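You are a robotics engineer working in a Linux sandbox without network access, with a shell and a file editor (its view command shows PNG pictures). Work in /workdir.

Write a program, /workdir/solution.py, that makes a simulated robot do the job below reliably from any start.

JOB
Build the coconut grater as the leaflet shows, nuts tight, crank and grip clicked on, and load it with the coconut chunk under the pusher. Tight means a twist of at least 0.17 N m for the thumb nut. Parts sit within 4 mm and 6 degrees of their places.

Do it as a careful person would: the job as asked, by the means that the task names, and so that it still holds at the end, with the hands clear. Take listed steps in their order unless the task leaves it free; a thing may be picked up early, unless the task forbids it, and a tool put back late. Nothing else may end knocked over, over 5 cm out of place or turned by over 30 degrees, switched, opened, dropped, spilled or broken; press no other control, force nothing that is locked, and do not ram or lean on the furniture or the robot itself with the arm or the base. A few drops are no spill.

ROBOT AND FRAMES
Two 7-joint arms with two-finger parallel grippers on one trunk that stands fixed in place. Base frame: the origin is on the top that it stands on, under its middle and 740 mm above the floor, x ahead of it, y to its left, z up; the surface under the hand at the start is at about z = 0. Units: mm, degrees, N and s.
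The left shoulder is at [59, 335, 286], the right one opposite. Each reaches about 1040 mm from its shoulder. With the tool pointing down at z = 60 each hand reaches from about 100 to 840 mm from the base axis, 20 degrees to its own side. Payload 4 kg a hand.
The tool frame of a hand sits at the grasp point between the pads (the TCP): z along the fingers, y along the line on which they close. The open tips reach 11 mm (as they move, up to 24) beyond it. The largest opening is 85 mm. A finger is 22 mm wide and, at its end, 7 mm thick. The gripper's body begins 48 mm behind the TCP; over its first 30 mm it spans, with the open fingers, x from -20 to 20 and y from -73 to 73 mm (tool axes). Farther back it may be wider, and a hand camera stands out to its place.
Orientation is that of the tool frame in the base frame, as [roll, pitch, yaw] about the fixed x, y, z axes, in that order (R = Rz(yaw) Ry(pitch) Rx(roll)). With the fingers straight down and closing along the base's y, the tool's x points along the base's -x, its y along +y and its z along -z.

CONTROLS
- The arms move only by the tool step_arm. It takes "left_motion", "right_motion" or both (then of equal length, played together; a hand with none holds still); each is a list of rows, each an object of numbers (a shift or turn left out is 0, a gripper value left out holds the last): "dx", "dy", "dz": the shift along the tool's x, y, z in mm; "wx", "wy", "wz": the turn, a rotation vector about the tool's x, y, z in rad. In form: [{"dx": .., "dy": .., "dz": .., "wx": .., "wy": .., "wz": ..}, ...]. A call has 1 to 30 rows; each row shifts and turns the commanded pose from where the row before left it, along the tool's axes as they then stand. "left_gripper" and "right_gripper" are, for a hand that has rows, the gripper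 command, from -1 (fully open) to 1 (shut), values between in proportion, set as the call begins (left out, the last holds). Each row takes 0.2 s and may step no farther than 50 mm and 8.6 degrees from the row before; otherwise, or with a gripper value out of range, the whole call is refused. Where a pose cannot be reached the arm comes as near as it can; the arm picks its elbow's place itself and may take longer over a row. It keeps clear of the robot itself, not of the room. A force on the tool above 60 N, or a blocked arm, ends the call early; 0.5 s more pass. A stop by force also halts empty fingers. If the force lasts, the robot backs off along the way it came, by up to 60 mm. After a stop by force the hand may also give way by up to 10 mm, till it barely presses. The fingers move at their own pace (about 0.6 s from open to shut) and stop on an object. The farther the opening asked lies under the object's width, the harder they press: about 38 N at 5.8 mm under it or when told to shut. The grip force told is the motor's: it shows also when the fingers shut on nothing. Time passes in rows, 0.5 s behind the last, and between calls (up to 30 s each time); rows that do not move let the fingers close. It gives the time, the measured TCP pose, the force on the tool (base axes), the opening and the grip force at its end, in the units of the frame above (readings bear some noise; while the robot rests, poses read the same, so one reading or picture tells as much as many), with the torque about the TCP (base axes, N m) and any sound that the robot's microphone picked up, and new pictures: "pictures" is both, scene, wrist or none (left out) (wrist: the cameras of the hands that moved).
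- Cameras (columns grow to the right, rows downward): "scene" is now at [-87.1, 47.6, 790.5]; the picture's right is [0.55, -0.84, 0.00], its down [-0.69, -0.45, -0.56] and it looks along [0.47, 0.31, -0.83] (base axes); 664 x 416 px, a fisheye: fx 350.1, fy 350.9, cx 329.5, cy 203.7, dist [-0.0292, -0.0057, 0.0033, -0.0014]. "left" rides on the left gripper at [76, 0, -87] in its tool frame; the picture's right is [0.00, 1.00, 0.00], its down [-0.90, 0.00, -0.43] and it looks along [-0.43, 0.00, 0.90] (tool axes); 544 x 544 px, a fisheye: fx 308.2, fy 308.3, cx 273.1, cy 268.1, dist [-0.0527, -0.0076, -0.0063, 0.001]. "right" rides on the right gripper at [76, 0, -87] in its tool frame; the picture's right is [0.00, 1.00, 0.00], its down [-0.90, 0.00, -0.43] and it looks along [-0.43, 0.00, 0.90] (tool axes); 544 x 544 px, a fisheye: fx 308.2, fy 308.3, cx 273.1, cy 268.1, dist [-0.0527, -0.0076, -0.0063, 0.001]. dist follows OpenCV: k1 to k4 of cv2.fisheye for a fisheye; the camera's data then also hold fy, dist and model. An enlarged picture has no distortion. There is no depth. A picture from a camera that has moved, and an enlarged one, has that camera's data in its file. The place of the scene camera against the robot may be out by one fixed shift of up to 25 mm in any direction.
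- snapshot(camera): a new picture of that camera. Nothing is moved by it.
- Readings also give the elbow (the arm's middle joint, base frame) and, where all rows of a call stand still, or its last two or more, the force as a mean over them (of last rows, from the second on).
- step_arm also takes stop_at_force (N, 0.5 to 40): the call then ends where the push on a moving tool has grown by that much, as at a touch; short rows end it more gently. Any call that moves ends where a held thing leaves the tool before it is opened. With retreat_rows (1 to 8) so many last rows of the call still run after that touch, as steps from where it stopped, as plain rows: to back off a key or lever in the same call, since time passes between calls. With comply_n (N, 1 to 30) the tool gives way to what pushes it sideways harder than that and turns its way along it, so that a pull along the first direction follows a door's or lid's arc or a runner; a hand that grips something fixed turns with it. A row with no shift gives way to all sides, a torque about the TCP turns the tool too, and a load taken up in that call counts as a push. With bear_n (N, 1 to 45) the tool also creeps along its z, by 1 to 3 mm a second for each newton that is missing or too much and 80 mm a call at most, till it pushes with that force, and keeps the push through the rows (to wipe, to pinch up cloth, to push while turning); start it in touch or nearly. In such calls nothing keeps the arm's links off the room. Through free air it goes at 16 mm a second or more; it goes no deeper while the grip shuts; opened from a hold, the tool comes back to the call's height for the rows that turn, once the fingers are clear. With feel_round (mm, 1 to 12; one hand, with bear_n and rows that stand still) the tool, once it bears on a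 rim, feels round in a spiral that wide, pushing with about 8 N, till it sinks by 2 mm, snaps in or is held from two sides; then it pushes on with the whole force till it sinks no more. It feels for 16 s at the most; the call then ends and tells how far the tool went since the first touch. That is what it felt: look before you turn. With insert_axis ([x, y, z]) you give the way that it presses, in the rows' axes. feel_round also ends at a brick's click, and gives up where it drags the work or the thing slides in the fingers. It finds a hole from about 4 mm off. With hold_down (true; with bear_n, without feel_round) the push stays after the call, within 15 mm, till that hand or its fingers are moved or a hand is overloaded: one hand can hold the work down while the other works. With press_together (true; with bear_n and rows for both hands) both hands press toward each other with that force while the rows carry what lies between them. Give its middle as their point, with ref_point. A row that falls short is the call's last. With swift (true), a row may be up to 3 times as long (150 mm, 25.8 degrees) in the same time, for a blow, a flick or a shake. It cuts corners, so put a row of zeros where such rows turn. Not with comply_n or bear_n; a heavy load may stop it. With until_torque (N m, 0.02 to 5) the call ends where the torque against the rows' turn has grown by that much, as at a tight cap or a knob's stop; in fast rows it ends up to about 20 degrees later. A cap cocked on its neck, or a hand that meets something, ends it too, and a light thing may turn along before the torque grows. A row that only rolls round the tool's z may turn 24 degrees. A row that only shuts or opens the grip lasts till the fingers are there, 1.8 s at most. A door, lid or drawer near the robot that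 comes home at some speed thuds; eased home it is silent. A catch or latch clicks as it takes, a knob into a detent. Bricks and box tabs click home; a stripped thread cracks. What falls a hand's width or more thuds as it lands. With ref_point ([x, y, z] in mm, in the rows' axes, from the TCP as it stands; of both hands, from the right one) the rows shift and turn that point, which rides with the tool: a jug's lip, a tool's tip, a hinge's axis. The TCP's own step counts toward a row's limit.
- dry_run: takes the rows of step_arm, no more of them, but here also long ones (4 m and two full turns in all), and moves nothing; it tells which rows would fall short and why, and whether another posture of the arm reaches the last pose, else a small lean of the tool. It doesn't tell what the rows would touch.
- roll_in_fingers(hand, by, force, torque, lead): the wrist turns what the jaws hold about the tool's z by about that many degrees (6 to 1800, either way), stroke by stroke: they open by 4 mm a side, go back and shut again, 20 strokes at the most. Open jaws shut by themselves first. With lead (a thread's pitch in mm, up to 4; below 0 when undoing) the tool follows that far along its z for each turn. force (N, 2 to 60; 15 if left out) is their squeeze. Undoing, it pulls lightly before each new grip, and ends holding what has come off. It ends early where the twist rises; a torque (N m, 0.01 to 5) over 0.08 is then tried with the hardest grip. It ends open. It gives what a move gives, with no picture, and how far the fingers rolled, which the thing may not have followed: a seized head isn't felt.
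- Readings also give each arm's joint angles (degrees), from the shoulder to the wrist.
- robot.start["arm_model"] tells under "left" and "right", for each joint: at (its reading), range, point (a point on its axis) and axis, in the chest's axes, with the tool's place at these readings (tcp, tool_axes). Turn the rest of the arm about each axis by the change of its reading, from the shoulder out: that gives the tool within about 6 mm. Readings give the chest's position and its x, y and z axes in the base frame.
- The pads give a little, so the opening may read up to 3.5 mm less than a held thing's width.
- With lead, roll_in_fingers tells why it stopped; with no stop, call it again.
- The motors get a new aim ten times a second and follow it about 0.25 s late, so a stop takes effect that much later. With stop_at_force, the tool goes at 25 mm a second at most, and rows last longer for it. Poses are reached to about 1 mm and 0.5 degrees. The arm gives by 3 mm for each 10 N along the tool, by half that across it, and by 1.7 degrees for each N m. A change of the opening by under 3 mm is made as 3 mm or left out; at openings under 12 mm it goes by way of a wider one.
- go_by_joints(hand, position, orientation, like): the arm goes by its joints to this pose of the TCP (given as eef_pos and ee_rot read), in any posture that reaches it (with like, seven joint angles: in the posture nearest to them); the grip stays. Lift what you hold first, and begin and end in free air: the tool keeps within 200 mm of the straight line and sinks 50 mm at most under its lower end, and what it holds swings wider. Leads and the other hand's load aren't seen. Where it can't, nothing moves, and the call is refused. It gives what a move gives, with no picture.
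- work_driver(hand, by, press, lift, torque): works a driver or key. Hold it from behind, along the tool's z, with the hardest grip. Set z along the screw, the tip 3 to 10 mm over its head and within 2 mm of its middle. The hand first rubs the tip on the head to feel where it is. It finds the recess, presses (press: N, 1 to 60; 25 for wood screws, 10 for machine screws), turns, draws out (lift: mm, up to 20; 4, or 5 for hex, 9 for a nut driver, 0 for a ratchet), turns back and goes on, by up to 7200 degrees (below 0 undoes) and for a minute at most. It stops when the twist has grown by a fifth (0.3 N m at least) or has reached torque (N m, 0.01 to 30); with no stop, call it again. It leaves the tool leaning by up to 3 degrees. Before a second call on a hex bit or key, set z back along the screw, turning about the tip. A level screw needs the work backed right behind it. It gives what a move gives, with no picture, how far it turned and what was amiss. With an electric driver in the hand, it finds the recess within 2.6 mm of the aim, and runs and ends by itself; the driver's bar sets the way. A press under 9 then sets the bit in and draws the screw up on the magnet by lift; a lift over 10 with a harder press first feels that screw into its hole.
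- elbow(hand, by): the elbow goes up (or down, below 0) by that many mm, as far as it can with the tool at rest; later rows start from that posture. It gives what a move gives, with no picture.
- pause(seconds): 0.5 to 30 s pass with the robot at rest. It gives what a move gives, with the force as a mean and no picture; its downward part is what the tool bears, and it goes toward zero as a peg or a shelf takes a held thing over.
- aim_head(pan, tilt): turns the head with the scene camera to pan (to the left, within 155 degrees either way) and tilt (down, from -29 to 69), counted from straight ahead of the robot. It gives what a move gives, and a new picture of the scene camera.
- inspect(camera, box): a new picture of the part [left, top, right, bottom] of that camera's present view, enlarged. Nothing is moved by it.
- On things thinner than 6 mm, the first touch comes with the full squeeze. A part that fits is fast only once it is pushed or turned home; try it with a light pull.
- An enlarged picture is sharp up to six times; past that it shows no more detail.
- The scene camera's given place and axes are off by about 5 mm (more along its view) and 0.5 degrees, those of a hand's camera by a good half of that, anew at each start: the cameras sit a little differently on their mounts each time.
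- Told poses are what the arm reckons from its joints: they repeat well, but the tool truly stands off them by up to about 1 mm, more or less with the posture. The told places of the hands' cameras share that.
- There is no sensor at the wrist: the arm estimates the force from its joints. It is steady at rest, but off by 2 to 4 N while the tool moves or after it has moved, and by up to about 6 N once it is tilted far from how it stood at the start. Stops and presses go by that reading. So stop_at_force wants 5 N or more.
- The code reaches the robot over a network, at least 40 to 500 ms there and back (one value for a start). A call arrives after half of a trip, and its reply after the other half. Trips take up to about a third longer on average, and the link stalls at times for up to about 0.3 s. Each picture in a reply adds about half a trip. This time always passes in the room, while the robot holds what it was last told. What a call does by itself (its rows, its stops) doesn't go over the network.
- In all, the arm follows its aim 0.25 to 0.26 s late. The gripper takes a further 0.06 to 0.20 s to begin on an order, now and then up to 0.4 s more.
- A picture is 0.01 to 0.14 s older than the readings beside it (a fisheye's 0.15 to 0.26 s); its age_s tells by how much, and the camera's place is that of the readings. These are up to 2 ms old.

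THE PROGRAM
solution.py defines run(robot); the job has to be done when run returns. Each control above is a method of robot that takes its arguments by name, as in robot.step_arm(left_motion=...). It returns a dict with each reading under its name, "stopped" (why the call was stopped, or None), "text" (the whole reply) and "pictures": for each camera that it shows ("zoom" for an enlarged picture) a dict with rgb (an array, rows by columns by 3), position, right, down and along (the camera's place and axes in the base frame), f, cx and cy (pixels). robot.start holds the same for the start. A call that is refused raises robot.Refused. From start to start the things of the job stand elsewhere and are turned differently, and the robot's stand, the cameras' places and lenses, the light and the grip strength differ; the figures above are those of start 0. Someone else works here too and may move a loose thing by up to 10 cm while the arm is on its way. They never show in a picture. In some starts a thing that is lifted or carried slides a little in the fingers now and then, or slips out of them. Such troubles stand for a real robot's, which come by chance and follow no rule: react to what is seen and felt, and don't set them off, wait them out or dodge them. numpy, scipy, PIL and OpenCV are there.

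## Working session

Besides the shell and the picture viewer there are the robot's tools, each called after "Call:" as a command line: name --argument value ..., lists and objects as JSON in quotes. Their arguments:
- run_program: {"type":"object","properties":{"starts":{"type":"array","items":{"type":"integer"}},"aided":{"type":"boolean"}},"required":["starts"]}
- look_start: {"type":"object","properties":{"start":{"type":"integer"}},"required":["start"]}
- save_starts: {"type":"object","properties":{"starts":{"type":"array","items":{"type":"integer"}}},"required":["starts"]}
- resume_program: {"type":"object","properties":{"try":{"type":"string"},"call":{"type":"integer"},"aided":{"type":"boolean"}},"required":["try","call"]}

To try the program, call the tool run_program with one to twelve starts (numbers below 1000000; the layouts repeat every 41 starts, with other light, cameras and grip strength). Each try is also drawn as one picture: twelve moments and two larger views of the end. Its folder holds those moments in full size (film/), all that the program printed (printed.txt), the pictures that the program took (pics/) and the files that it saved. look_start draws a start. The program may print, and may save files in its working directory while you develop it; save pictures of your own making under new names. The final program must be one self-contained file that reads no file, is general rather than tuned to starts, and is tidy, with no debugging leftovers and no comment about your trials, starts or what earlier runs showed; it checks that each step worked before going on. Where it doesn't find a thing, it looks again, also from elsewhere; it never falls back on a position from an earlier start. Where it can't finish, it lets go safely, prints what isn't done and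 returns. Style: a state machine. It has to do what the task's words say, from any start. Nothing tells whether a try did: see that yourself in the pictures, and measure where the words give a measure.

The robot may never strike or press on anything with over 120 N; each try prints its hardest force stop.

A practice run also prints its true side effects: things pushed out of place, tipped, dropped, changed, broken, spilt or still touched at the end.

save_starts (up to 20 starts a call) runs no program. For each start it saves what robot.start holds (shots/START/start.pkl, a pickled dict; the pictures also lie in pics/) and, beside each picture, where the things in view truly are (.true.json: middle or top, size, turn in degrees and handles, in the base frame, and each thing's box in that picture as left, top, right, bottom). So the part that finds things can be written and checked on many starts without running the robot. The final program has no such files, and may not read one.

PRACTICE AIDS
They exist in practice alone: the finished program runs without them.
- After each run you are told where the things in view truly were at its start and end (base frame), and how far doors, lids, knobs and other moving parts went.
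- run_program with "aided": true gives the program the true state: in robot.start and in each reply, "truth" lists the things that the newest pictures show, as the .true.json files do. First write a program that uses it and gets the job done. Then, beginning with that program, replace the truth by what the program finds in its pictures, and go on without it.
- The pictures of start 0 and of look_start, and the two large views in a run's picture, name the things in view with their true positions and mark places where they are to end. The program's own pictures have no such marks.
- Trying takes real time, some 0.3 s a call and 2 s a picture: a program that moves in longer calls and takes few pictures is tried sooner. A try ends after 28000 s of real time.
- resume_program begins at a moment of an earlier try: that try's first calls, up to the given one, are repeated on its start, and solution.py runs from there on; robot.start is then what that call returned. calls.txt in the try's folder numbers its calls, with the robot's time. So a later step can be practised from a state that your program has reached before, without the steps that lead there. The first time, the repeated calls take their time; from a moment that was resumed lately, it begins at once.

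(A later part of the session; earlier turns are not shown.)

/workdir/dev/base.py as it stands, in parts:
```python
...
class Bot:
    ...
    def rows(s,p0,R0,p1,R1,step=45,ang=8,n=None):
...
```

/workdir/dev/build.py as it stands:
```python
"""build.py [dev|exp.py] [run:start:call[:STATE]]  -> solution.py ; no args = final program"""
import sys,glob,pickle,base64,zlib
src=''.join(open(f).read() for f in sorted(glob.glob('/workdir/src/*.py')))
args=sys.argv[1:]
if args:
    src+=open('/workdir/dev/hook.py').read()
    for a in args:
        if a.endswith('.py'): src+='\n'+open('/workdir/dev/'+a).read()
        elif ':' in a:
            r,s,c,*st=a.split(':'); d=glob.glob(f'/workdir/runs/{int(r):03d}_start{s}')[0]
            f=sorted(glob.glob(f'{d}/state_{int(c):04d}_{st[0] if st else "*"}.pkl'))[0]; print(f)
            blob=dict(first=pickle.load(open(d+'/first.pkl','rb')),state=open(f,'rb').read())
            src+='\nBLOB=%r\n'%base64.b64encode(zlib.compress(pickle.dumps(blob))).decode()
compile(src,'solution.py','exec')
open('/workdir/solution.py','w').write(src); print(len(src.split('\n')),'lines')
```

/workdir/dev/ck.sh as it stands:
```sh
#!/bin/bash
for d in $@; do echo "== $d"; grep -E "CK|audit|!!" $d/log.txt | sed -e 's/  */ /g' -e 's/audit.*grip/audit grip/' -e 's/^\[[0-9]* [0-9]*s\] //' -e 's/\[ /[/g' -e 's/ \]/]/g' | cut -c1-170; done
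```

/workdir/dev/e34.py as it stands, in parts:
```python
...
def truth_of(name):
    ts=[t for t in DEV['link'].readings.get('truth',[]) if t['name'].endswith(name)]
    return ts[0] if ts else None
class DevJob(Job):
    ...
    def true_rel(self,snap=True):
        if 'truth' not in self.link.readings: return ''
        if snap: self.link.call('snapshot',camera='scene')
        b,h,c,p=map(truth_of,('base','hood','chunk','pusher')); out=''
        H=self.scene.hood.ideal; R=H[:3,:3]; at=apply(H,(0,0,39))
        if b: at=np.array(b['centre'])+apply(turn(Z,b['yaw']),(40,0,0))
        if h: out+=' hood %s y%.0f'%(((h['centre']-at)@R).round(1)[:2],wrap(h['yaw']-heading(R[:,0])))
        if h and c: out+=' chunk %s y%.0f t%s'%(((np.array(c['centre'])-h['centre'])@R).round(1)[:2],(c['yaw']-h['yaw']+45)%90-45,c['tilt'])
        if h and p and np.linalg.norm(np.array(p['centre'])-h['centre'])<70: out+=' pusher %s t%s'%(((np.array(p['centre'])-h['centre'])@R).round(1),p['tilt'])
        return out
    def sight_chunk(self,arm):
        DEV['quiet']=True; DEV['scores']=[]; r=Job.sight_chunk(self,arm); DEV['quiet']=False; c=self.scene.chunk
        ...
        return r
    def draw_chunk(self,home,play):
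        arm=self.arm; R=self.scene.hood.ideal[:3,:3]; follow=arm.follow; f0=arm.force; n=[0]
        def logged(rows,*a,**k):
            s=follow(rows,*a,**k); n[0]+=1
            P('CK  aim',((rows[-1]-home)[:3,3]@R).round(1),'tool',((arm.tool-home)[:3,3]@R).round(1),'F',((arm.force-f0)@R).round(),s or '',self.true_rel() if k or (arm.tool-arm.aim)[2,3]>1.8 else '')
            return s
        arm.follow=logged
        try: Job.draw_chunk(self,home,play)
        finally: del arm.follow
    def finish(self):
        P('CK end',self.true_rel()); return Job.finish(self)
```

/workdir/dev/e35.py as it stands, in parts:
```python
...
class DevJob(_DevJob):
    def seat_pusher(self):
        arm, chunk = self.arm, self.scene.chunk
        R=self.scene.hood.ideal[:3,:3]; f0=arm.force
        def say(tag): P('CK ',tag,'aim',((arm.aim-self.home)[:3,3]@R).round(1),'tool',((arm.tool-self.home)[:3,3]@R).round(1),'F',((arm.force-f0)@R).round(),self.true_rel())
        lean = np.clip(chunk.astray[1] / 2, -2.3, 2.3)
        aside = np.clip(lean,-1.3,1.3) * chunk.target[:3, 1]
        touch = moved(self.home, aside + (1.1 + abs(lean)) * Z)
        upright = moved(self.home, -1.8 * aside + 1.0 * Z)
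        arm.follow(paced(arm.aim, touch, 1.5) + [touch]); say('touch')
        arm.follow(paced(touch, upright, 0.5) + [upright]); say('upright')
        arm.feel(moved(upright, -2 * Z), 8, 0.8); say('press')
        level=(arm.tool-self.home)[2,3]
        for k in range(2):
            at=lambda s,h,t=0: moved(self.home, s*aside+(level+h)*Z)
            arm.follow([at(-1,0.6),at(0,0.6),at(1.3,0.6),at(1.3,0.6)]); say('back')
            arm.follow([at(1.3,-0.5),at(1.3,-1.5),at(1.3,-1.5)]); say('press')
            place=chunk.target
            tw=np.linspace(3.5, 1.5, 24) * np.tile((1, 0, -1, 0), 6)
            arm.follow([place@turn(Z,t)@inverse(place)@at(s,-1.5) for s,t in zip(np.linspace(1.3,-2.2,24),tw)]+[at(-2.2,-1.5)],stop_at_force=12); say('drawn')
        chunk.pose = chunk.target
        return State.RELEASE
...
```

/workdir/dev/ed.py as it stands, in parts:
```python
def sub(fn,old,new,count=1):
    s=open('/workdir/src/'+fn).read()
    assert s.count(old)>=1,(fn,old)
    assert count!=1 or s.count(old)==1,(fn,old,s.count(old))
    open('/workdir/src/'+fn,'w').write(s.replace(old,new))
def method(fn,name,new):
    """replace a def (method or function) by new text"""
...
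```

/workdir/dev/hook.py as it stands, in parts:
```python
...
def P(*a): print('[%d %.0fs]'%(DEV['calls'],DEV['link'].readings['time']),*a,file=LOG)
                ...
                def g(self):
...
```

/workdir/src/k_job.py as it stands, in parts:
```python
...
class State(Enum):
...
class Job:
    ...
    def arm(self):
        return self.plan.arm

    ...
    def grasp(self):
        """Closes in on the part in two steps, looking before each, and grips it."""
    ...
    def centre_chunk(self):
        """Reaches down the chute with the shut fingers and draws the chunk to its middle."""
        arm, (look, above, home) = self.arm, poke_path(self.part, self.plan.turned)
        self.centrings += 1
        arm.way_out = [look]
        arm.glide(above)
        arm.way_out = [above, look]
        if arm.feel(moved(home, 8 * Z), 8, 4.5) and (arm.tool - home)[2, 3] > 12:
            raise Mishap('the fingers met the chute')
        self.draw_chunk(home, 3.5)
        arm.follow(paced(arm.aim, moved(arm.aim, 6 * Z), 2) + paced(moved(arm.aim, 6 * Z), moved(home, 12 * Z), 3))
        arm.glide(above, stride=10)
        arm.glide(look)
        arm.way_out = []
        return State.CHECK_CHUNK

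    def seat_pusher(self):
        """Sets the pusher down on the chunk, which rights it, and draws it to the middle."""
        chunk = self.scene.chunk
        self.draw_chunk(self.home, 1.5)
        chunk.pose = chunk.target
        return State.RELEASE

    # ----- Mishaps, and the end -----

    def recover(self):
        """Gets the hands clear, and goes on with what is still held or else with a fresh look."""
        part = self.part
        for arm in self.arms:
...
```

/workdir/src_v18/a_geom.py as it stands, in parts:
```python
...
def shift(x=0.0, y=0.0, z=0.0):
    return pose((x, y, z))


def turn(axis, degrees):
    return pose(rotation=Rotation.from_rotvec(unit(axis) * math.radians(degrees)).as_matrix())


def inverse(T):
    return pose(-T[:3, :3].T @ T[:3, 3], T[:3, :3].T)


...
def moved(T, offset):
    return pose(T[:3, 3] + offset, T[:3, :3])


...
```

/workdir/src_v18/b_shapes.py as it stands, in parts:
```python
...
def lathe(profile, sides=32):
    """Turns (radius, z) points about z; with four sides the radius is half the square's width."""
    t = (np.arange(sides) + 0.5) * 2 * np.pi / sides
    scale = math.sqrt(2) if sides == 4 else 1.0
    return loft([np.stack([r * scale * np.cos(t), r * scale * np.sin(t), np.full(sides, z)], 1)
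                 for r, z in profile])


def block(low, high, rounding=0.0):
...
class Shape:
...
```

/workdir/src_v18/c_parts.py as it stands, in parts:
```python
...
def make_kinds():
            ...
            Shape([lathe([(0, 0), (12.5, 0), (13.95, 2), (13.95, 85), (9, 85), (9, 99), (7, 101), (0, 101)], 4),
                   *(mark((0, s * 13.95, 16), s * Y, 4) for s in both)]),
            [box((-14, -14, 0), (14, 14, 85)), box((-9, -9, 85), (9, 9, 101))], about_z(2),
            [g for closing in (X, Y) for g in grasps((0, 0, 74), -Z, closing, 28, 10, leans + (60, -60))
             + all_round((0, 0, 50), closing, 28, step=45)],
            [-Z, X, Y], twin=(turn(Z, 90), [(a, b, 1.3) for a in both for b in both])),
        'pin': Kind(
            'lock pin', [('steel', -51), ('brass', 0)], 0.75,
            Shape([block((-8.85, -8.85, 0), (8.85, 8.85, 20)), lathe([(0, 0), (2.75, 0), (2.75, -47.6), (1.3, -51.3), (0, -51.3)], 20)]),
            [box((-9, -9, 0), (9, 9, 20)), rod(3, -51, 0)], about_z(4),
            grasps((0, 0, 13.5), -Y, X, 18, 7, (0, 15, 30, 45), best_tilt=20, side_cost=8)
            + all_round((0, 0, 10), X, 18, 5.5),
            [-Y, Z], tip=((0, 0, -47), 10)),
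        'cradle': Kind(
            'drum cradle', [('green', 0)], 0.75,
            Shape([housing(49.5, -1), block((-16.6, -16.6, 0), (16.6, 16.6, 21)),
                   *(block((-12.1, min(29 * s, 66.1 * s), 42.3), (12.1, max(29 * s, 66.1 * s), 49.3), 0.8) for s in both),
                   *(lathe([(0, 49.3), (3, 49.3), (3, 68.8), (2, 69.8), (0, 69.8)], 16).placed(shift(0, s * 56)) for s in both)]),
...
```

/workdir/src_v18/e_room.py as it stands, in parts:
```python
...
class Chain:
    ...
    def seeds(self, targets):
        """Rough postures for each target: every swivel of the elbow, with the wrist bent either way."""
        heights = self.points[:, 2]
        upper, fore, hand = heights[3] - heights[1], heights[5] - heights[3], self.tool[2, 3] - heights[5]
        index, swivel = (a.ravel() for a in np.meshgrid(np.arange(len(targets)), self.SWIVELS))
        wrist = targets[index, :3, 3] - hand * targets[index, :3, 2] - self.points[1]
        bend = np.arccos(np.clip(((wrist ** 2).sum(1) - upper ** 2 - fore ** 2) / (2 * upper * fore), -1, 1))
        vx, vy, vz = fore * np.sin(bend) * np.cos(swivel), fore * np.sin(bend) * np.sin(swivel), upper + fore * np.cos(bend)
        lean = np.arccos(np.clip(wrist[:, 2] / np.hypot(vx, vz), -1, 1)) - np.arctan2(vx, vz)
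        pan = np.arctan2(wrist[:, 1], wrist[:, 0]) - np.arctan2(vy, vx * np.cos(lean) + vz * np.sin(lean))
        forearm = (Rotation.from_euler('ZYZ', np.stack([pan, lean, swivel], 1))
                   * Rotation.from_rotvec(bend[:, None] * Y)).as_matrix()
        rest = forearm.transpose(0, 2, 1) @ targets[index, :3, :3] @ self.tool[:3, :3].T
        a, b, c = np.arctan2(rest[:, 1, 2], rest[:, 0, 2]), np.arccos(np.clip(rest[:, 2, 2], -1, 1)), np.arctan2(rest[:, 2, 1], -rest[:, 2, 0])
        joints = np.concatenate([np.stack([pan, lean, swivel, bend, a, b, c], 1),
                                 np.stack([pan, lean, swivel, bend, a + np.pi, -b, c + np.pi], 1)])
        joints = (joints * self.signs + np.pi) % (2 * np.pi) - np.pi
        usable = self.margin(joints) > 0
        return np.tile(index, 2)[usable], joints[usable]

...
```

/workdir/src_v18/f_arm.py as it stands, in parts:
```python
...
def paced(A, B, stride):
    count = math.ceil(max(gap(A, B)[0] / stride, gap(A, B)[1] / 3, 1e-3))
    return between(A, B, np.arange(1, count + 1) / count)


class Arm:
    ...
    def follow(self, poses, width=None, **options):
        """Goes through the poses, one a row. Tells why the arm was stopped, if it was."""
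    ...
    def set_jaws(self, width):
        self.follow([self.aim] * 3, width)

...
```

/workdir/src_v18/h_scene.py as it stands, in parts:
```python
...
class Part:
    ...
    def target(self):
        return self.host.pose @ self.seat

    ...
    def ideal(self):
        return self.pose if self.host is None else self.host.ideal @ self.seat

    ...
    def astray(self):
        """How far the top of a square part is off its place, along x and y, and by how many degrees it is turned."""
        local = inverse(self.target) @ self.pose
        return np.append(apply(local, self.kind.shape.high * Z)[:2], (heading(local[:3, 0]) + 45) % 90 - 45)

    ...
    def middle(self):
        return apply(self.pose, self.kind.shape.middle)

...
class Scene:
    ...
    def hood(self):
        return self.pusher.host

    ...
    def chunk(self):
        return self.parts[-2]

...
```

View /workdir/pics/a.jpg

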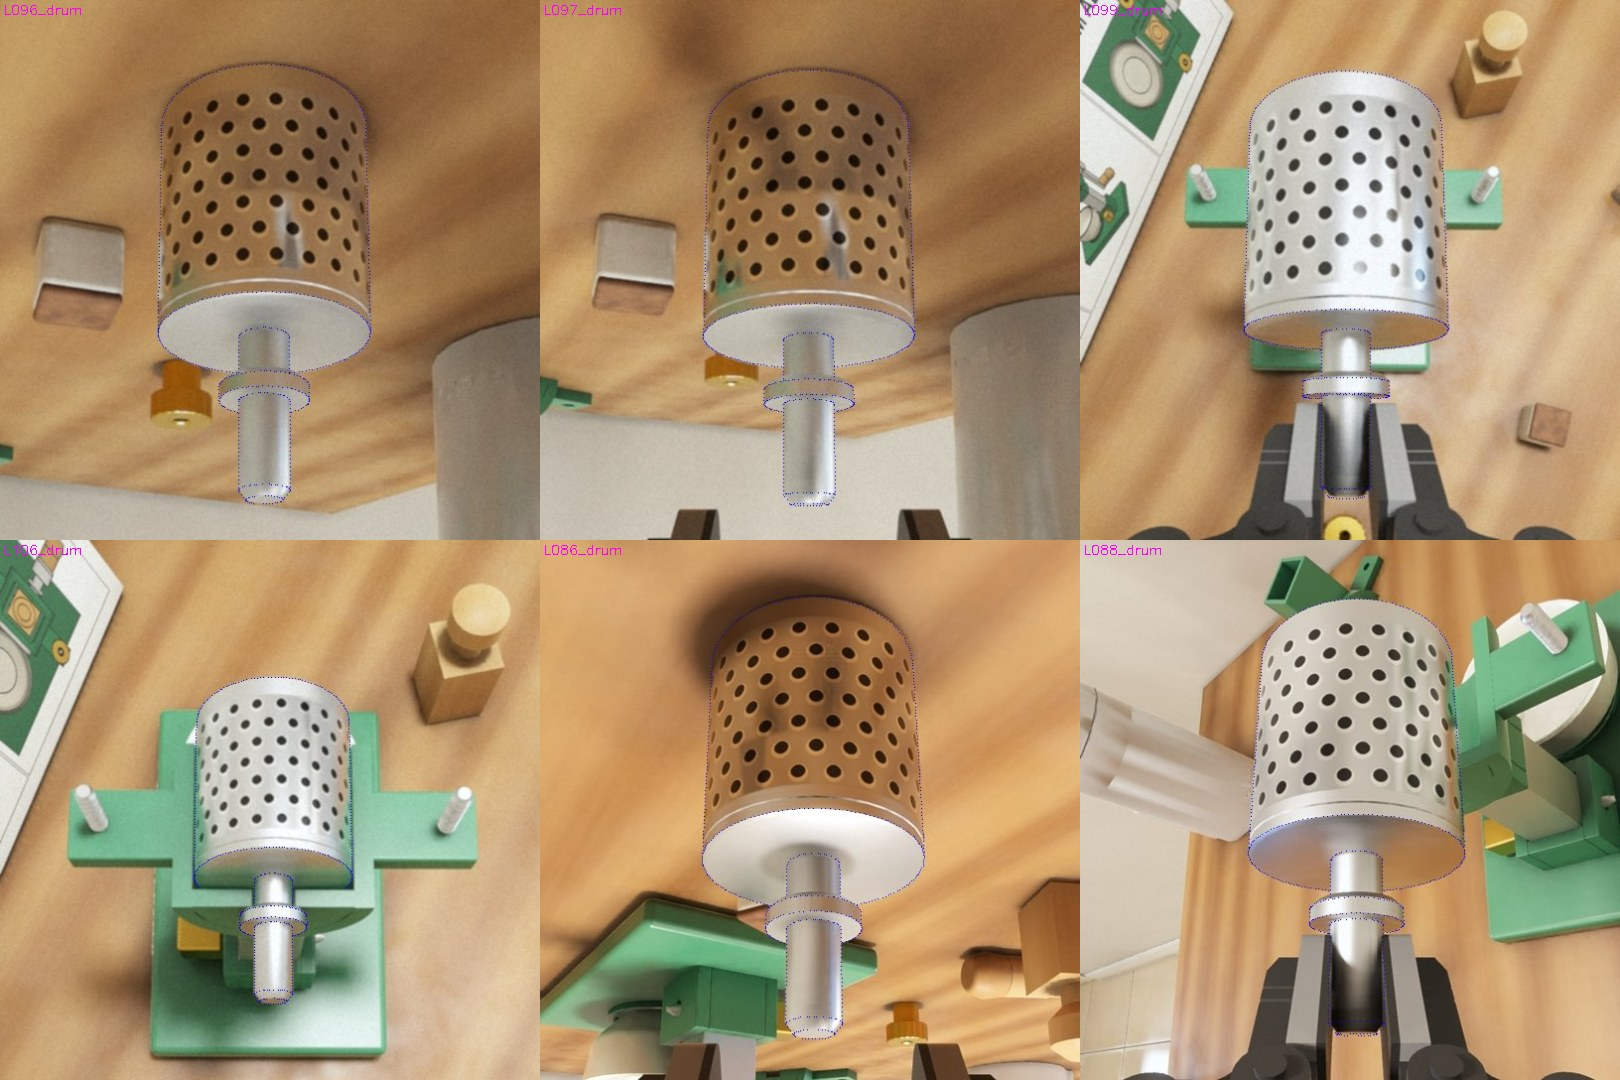

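```bash
cd /workdir && grep -n "'pusher': Kind" -A6 src/c_parts.py | cut -c1-160 && python3 - <<'EOF'
s=open('dev/e35.py').read()
a=s.index("        lean = np.clip"); b=s.index("        chunk.pose = chunk.target")
s=s[:a]+'''        aside = np.clip(chunk.astray[1] / 4.5, -1, 1) * chunk.target[:3, 1]
        for share, height in ((3.2,7),(3.2,3),(-2.5,0.2),(-5.5,-0.3)):
            T=moved(self.home, share*aside+height*Z)
            arm.follow(paced(arm.aim,T,0.8)+[T]); say('')
        arm.set_jaws(self.plan.grasp.opening); say('open')
'''+s[b:]
open('dev/e35.py','w').write(s)
EOF
python3 dev/build.py dev e34.py e35.py 68:312:700
```

```text
285:        'pusher': Kind(
286-            'pusher', [('wood', 0)], 0.82,
287-            Shape([block((-16, -16, 0), (16, 16, 39.8)),
288-                   lathe([(0, 39.8), (8, 39.8), (8, 51), (14, 54), (14, 64), (8, 69), (0, 69)])]),
289-            [box((-16, -16, 0), (16, 16, 40)), rod(14, 40, 69)], about_z(4),
290-            grasps((0, 0, 40), -Z, X, 32, 7.5, leans)[::2] + all_round((0, 0, 24), X, 32)[::2]
291-            + all_round((0, 0, 34.5), Z, 69, 5, 360, 2),
/workdir/runs/068_start312/state_0700_INSERT.pkl
3453 lines
```

Call:
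resume_program --try "068_start312" --call 702 --aided true

```text
start 312: the program ran to its end; ended at 1693 s after 18 calls; force stops 0; side effects: none; picture: runs/073_start312/film.png
truly, at the start (base frame, mm): green grater base middle [461.0, 293.0, 23.0], turned 91.0 degrees; white catch bowl middle [449.0, 547.0, 21.0], turned 85.0 degrees; square post middle [409.0, 444.0, 51.0], turned 119.0 degrees; lock pin middle [273.0, 463.0, 9.0], turned -76.0 degrees; drum cradle middle [344.0, 331.0, 35.0], turned -180.0 degrees; grater drum middle [238.0, 255.0, 46.0], turned -29.0 degrees; feed hood middle [278.0, 563.0, 39.0], turned -109.0 degrees; coconut chunk middle [259.0, 330.0, 12.0], turned 10.0 degrees; wooden pusher middle [391.0, 121.0, 35.0], turned 37.0 degrees; thumb nut middle [185.0, 413.0, 12.0], turned -56.0 degrees; thumb nut middle [348.0, 448.0, 12.0], turned -138.0 degrees; grater crank middle [241.0, 126.0, 11.0], turned 59.0 degrees; crank grip middle [86.0, 130.0, 11.0], turned 2.0 degrees; brass top nut middle [380.0, -70.0, 11.0], turned -90.0 degrees; rusty cone middle [450.0, -70.0, 26.0], turned -90.0 degrees; scrap tin middle [260.0, -105.0, 11.0], turned -90.0 degrees
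truly, at the end (base frame, mm): green grater base middle [435.0, 268.0, 23.0], turned 115.0 degrees; white catch bowl middle [448.0, 239.0, 37.0], turned 109.0 degrees; square post middle [418.0, 304.0, 67.0], turned 115.0 degrees; lock pin middle [426.0, 308.0, 32.0], turned 114.0 degrees; drum cradle middle [419.0, 304.0, 136.0], turned 115.0 degrees; grater drum middle [412.0, 316.0, 151.0], turned -155.0 degrees; feed hood middle [418.0, 305.0, 190.0], turned 115.0 degrees; coconut chunk middle [420.0, 305.0, 187.0], turned 26.0 degrees; wooden pusher middle [420.0, 305.0, 234.0], turned 25.0 degrees; thumb nut middle [368.0, 280.0, 171.0], turned 36.0 degrees; thumb nut middle [469.0, 328.0, 171.0], turned -67.0 degrees; grater crank middle [393.0, 360.0, 118.0], turned 23.0 degrees; crank grip middle [387.0, 375.0, 83.0], turned 25.0 degrees
[717] The grater is built and loaded.
drops 0
```

```bash
cd /workdir; dev/ck.sh runs/073*
```

```text
== runs/073_start312
CK aim [0.1 -3.2 7.] tool [-0.3 -3.8 7.5] F [-0. 1. 0.] hood [1.2 -3.6] y0 chunk [-0.4 -3.1] y-1 t12 pusher [0.7 -1.4 51.] t1
CK aim [0. -3.2 3.] tool [-0.3 -3.5 2.5] F [1. 1. 0.] hood [1.2 -3.6] y0 chunk [-0.4 -3.1] y0 t10 pusher [-0.2 -1. 46.] t1
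CK aim [-0. 2.5 0.2] tool [-0.8 1.5 0.7] F [1. -1. 1.] hood [1.5 -0.5] y0 chunk [-1.3 -2.7] y1 t1 pusher [-0.3 1.3 44.] t1
CK aim [-0. 5.5 -0.3] tool [-0.5 5.1 0.8] F [2. -2. 3.] hood [1.5 1.8] y0 chunk [-0.4 -0.9] y1 t1 pusher [-0.8 2.6 44.] t1
CK open aim [-0. 5.5 -0.3] tool [-0.8 5. -0.2] F [1. -1. -1.] hood [1.5 -0.5] y0 chunk [-0.9 -1.8] y1 t3 pusher [-0.6 -1.9 44.] t3
CK end hood [1.5 -0.5] y0 chunk [-0.9 -1.8] y1 t3 pusher [-0.6 -1.9 44.] t3
!! The grater is built and loaded.
audit grip[1,-2,2] y-90 t90 chunk[0,-2,0] y-89 t3 pusher[0,-2,1] y-90 t3
```

```bash
cd /workdir && python3 - <<'EOF'
s=open('dev/e34.py').read()
s=s.replace("        return out\n    def sight_chunk","        g=truth_of('grip')\n        if g and b: out+=' grip %.1f'%((np.array(g['centre'])-at)@R)[1]\n        return out\n    def sight_chunk")
open('dev/e34.py','w').write(s)
s=open('dev/e35.py').read()
s=s.replace("((3.2,7),(3.2,3),(-2.5,0.2),(-5.5,-0.3))","((2.5,7),(2.5,3.8),(-3.5,0.6),(-4.8,-0.2))")
open('dev/e35.py','w').write(s)
EOF
python3 dev/build.py dev e34.py e35.py 68:312:700
```

```text
/workdir/runs/068_start312/state_0700_INSERT.pkl
3455 lines
```

Call:
resume_program --try "068_start312" --call 702 --aided true

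```text
start 312: the program ran to its end; ended at 1693 s after 18 calls; force stops 0; side effects: none; picture: runs/074_start312/film.png
truly, at the start (base frame, mm): green grater base middle [461.0, 293.0, 23.0], turned 91.0 degrees; white catch bowl middle [449.0, 547.0, 21.0], turned 85.0 degrees; square post middle [409.0, 444.0, 51.0], turned 119.0 degrees; lock pin middle [273.0, 463.0, 9.0], turned -76.0 degrees; drum cradle middle [344.0, 331.0, 35.0], turned -180.0 degrees; grater drum middle [238.0, 255.0, 46.0], turned -29.0 degrees; feed hood middle [278.0, 563.0, 39.0], turned -109.0 degrees; coconut chunk middle [259.0, 330.0, 12.0], turned 10.0 degrees; wooden pusher middle [391.0, 121.0, 35.0], turned 37.0 degrees; thumb nut middle [185.0, 413.0, 12.0], turned -56.0 degrees; thumb nut middle [348.0, 448.0, 12.0], turned -138.0 degrees; grater crank middle [241.0, 126.0, 11.0], turned 59.0 degrees; crank grip middle [86.0, 130.0, 11.0], turned 2.0 degrees; brass top nut middle [380.0, -70.0, 11.0], turned -90.0 degrees; rusty cone middle [450.0, -70.0, 26.0], turned -90.0 degrees; scrap tin middle [260.0, -105.0, 11.0], turned -90.0 degrees
truly, at the end (base frame, mm): green grater base middle [435.0, 268.0, 23.0], turned 115.0 degrees; white catch bowl middle [448.0, 239.0, 37.0], turned 109.0 degrees; square post middle [418.0, 304.0, 67.0], turned 115.0 degrees; lock pin middle [426.0, 308.0, 32.0], turned 114.0 degrees; drum cradle middle [419.0, 304.0, 136.0], turned 115.0 degrees; grater drum middle [413.0, 316.0, 151.0], turned -155.0 degrees; feed hood middle [418.0, 305.0, 190.0], turned 115.0 degrees; coconut chunk middle [422.0, 306.0, 187.0], turned 26.0 degrees; wooden pusher middle [420.0, 305.0, 234.0], turned 25.0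 degrees; thumb nut middle [368.0, 280.0, 171.0], turned 36.0 degrees; thumb nut middle [469.0, 328.0, 171.0], turned -67.0 degrees; grater crank middle [392.0, 360.0, 118.0], turned -107.0 degrees; crank grip middle [386.0, 374.0, 83.0], turned 25.0 degrees
[717] The grater is built and loaded.
drops 0
```

```bash
cd /workdir; dev/ck.sh runs/074*
```

```text
== runs/074_start312
CK aim [0.1 -2.5 7.] tool [-0.2 -2.7 6.4] F [0. 0. -1.] hood [1.6 -2.7] y0 chunk [-1.3 -2.7] y0 t11 pusher [-0.2 -1. 50.] t1 grip -0.1
CK aim [0. -2.5 3.8] tool [-0.3 -3.4 3.5] F [-0. 1. 0.] hood [1.6 -2.7] y0 chunk [-1.3 -2.7] y0 t11 pusher [-0.2 -1. 47.] t1 grip -0.5
CK aim [-0. 3.5 0.6] tool [-0.1 2.9 1.2] F [1. -1. -0.] hood [2. 0.5] y0 chunk [-0.8 -4.] y1 t1 pusher [-0.3 1.3 45.] t1 grip 0.8
CK aim [-0. 4.8 -0.2] tool [-0.1 4.3 0.8] F [1. -1. 3.] hood [1.5 1.8] y0 chunk [-0.8 -4.] y1 t1 pusher [-0.3 1.3 44.] t1 grip 0.8
CK open aim [-0. 4.8 -0.2] tool [-0.3 4.4 -0.3] F [1. -1. 1.] hood [1.5 -0.5] y0 chunk [-0.8 -4.] y1 t3 pusher [-0.6 -1.9 44.] t3 grip -0.1
CK end hood [1.5 -0.5] y0 chunk [-0.8 -4.] y1 t3 pusher [-0.6 -1.9 44.] t3 grip -0.1
!! The grater is built and loaded.
audit grip[1,0,2] y-90 t90 chunk[0,-4,0] y-89 t3 pusher[0,-2,1] y-90 t3
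```

```bash
cd /workdir && python3 - <<'EOF'
exec(open('/workdir/dev/ed.py').read())
method('k_job.py','draw_chunk','''
    def draw_chunk(self, home):
        """Bears lightly on the chunk and draws it toward its place, twisting it to and fro so that it slides.

        home: the tool's pose on a chunk that is in its place.
        """
        arm, place, astray = self.arm, self.scene.chunk.target, self.scene.chunk.astray
        start = np.clip(astray / 2, -3.5, 3.5)
        end = np.clip(start - astray - np.clip(astray, -1, 1) * (1, 1, 0), -5.5, 5.5)

        def at(stand, height):
            return place @ shift(*stand[:2], height) @ turn(Z, stand[2]) @ inverse(place) @ home

        arm.follow(paced(arm.aim, at(start, 7), 2))
        for height in (1.0, -0.2, -1.4, -2.6, -3.8):
            arm.follow(paced(arm.aim, at(start, height), 1.5) + [at(start, height)])
            if (arm.tool - arm.aim)[2, 3] > 1.8:
                break
        twists = np.linspace(3.5, 1.5, 16) * np.tile((1, 0, -1, 0), 4)
        stands = np.linspace(start, end, 17)[1:] + np.outer(twists, Z)
        arm.follow([at(stand, height) for stand in (*stands, end)], stop_at_force=12)
''')
sub('k_job.py','self.draw_chunk(home, 3.5)','self.draw_chunk(home)')
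method('k_job.py','seat_pusher','''
    def seat_pusher(self):
        """Meets the chunk at the side to which it leans, and comes down across the chute, which rolls it to the middle."""
        arm, chunk = self.arm, self.scene.chunk
        lean = np.clip(chunk.astray[1] / 4.5, -1, 1) * chunk.target[:3, 1]
        for aside, height in ((3.2, 7), (3.2, 2.6), (-2.5, 0.1), (-5.5, -0.4)):
            stand = moved(self.home, aside * lean + height * Z)
            if arm.follow(paced(arm.aim, stand, 0.8) + [stand], stop_at_force=12):
                break
        chunk.pose = chunk.target
        return State.RELEASE
''')
sub('c_parts.py',"Shape([block((-8.85, -8.85, 0), (8.85, 8.85, 20)), lathe(","Shape([block((-8.85, -8.85, 0), (8.85, 8.85, 20)),\n                   lathe(")
import glob
f=[g for g in glob.glob('src/*.py') if 'a, b, c = np.arctan2(rest' in open(g).read()][0][4:]
sub(f,"        a, b, c = np.arctan2(rest[:, 1, 2], rest[:, 0, 2]), np.arccos(np.clip(rest[:, 2, 2], -1, 1)), np.arctan2(rest[:, 2, 1], -rest[:, 2, 0])",
"        a, b = np.arctan2(rest[:, 1, 2], rest[:, 0, 2]), np.arccos(np.clip(rest[:, 2, 2], -1, 1))\n        c = np.arctan2(rest[:, 2, 1], -rest[:, 2, 0])")
s=open('dev/e34.py').read()
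a=s.index("    def draw_chunk"); b=s.index("    def finish")
s=s[:a]+'''    def seat_pusher(self):
        arm=self.arm; R=self.scene.hood.ideal[:3,:3]; follow=arm.follow; f0=arm.force; n=[0]; home=self.home
        def logged(rows,*a,**k):
            s=follow(rows,*a,**k); n[0]+=1
            if n[0]>1: P('CK  aim',((rows[-1]-home)[:3,3]@R).round(1)[1:],'tool',((arm.tool-home)[:3,3]@R).round(1)[1:],'F',((arm.force-f0)@R).round()[1:],s or '',self.true_rel())
            return s
        arm.follow=logged
        try: return Job.seat_pusher(self)
        finally: del arm.follow
'''+s[b:]
open('dev/e36.py','w').write(s)
EOF
python3 dev/build.py dev e36.py && timeout 550 python3 dev/smoke.py 2>&1 | tail -8; grep -E "SEAT|CK|!!" /tmp/smoke/log.txt | tail -14 | cut -c1-160; cat dev/smoke.py | head -40
```

```text
3437 lines
[649] Not done: pusher
[649] The grater is built and loaded.
[608 1174s] CK see True 0.89 0.97 [-4.2  4.8  0.3] tilt 6 toolx [-1. -0.] |  hood [-0.8 -0.1] y-0 chunk [-4.  4.] y0 t10 grip -1.3
[620 1174s] CHECK_CHUNK coconut chunk 
[621 1174s] CK see True 0.88 0.96 [-4.2  5.5  0. ] tilt 10 toolx [-1. -0.] |  hood [-0.8 -0.1] y-0 chunk [-4.  4.] y0 t10 grip -1.3
[633 1174s] CHECK_CHUNK coconut chunk 
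[634 1174s] CK see True 0.90 0.96 [-4.2  5.5  0. ] tilt 10 toolx [-1. -0.] |  hood [-0.8 -0.1] y-0 chunk [-4.  4.] y0 t10 grip -1.3
[646 1174s] CHECK_CHUNK coconut chunk 
[647 1174s] CK see True 0.89 0.96 [-4.2  5.5  0. ] tilt 10 toolx [-1. -0.] |  hood [-0.8 -0.1] y-0 chunk [-4.  4.] y0 t10 grip -1.3
[649 1174s] !! Not done: pusher
[630 1212s] SEAT_PUSHER pusher 
[633 1212s] CK  aim [3.2 2.6] tool [3.2 2.6] F [0. 0.]   hood [-0.8 -0.1] y-0 chunk [-4.  4.] y0 t10 grip -1.1
[635 1212s] CK  aim [-2.5  0.1] tool [-2.5  0.1] F [0. 0.]   hood [-0.8 -0.1] y-0 chunk [-4.  4.] y0 t10 grip -1.1
[637 1212s] CK  aim [-5.5 -0.4] tool [-5.5 -0.4] F [0. 0.]   hood [-0.8 -0.1] y-0 chunk [-4.  4.] y0 t10 grip -1.1
[648 1212s] CK end  hood [-0.8 -0.1] y-0 chunk [-4.  4.] y0 t10 grip -1.1
[649 1212s] !! The grater is built and loaded.
# offline: runs the dev build in solution.py through the centring states with an ideal robot
import os,json,glob,sys
os.makedirs('/tmp/smoke',exist_ok=True); os.chdir('/tmp/smoke')
import types; M=types.ModuleType('sol'); sys.modules['sol']=M; exec(open('/workdir/solution.py').read(),vars(M)); globals().update({k:v for k,v in vars(M).items() if not k.startswith('__')})
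D='/workdir/runs/067_start295'
zooms=[(f,json.load(open(f))) for f in sorted(glob.glob(D+'/pics/*_zoom.json'))[-22:]]
class Fake:
    class Refused(Exception): pass
    def __init__(s): s.start=pickle.load(open(D+'/first.pkl','rb')); s.r={}
    def reply(s,**k): return {**s.r,'text':'','stopped':None,**k}
    def put(s,h,T): s.r[h+'_eef_pos']=T[:3,3].tolist(); s.r[h+'_ee_rot']=Rotation.from_matrix(T[:3,:3]).as_euler('xyz',degrees=True).tolist()
    def step_arm(s,**a):
        for h in('left','right'):
            if h+'_motion' not in a: continue
            assert 1<=len(a[h+'_motion'])<=30; json.dumps(a)
            T=pose(s.r[h+'_eef_pos'],Rotation.from_euler('xyz',s.r[h+'_ee_rot'],degrees=True).as_matrix())
            for row in a[h+'_motion']:
                t=np.array(list(row.values())); assert np.linalg.norm(t[:3])<=50 and np.degrees(np.linalg.norm(t[3:]))<=8.6,t
                T=T@from_twist(t)
            s.put(h,T)
            if h+'_gripper' in a: s.r[h+'_grip_width']=(1-a[h+'_gripper'])*42.5
        return s.reply()
    def go_by_joints(s,hand,position,orientation,like): s.r.update({hand+'_eef_pos':position,hand+'_ee_rot':orientation,hand+'_joint angles':like}); return s.reply()
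    def snapshot(s,camera): return s.reply()
    def inspect(s,camera,box):
        arm=DEV['job'].arms[camera=='right']; eye=(arm.tool@arm.camera)[:3,3]
        f,j=min(zooms,key=lambda z:np.linalg.norm(z[1]['position']-eye))
        return s.reply(pictures={'zoom':{**j,'rgb':np.array(Image.open(f[:-4]+'png'))}})
cls=M.DevJob; wrap_states(cls)
for name,stop in(('state_0605_CHOOSE.pkl','GRASP'),('state_0628_INSERT.pkl','DONE')):
    robot=Fake(); job=cls(robot); DEV['job']=job; DEV['link']=job.link
    st=load_state(job,open(D+'/'+name,'rb').read()); robot.r=dict(DEV['readings']); job.link.readings.update(robot.r); job.resumed(st)
    DEV['stop']=lambda j,s:s.name==stop
    job.run(st)
```

```bash
cd /workdir && cp -r src src_v19
```

```text
(no output)
```

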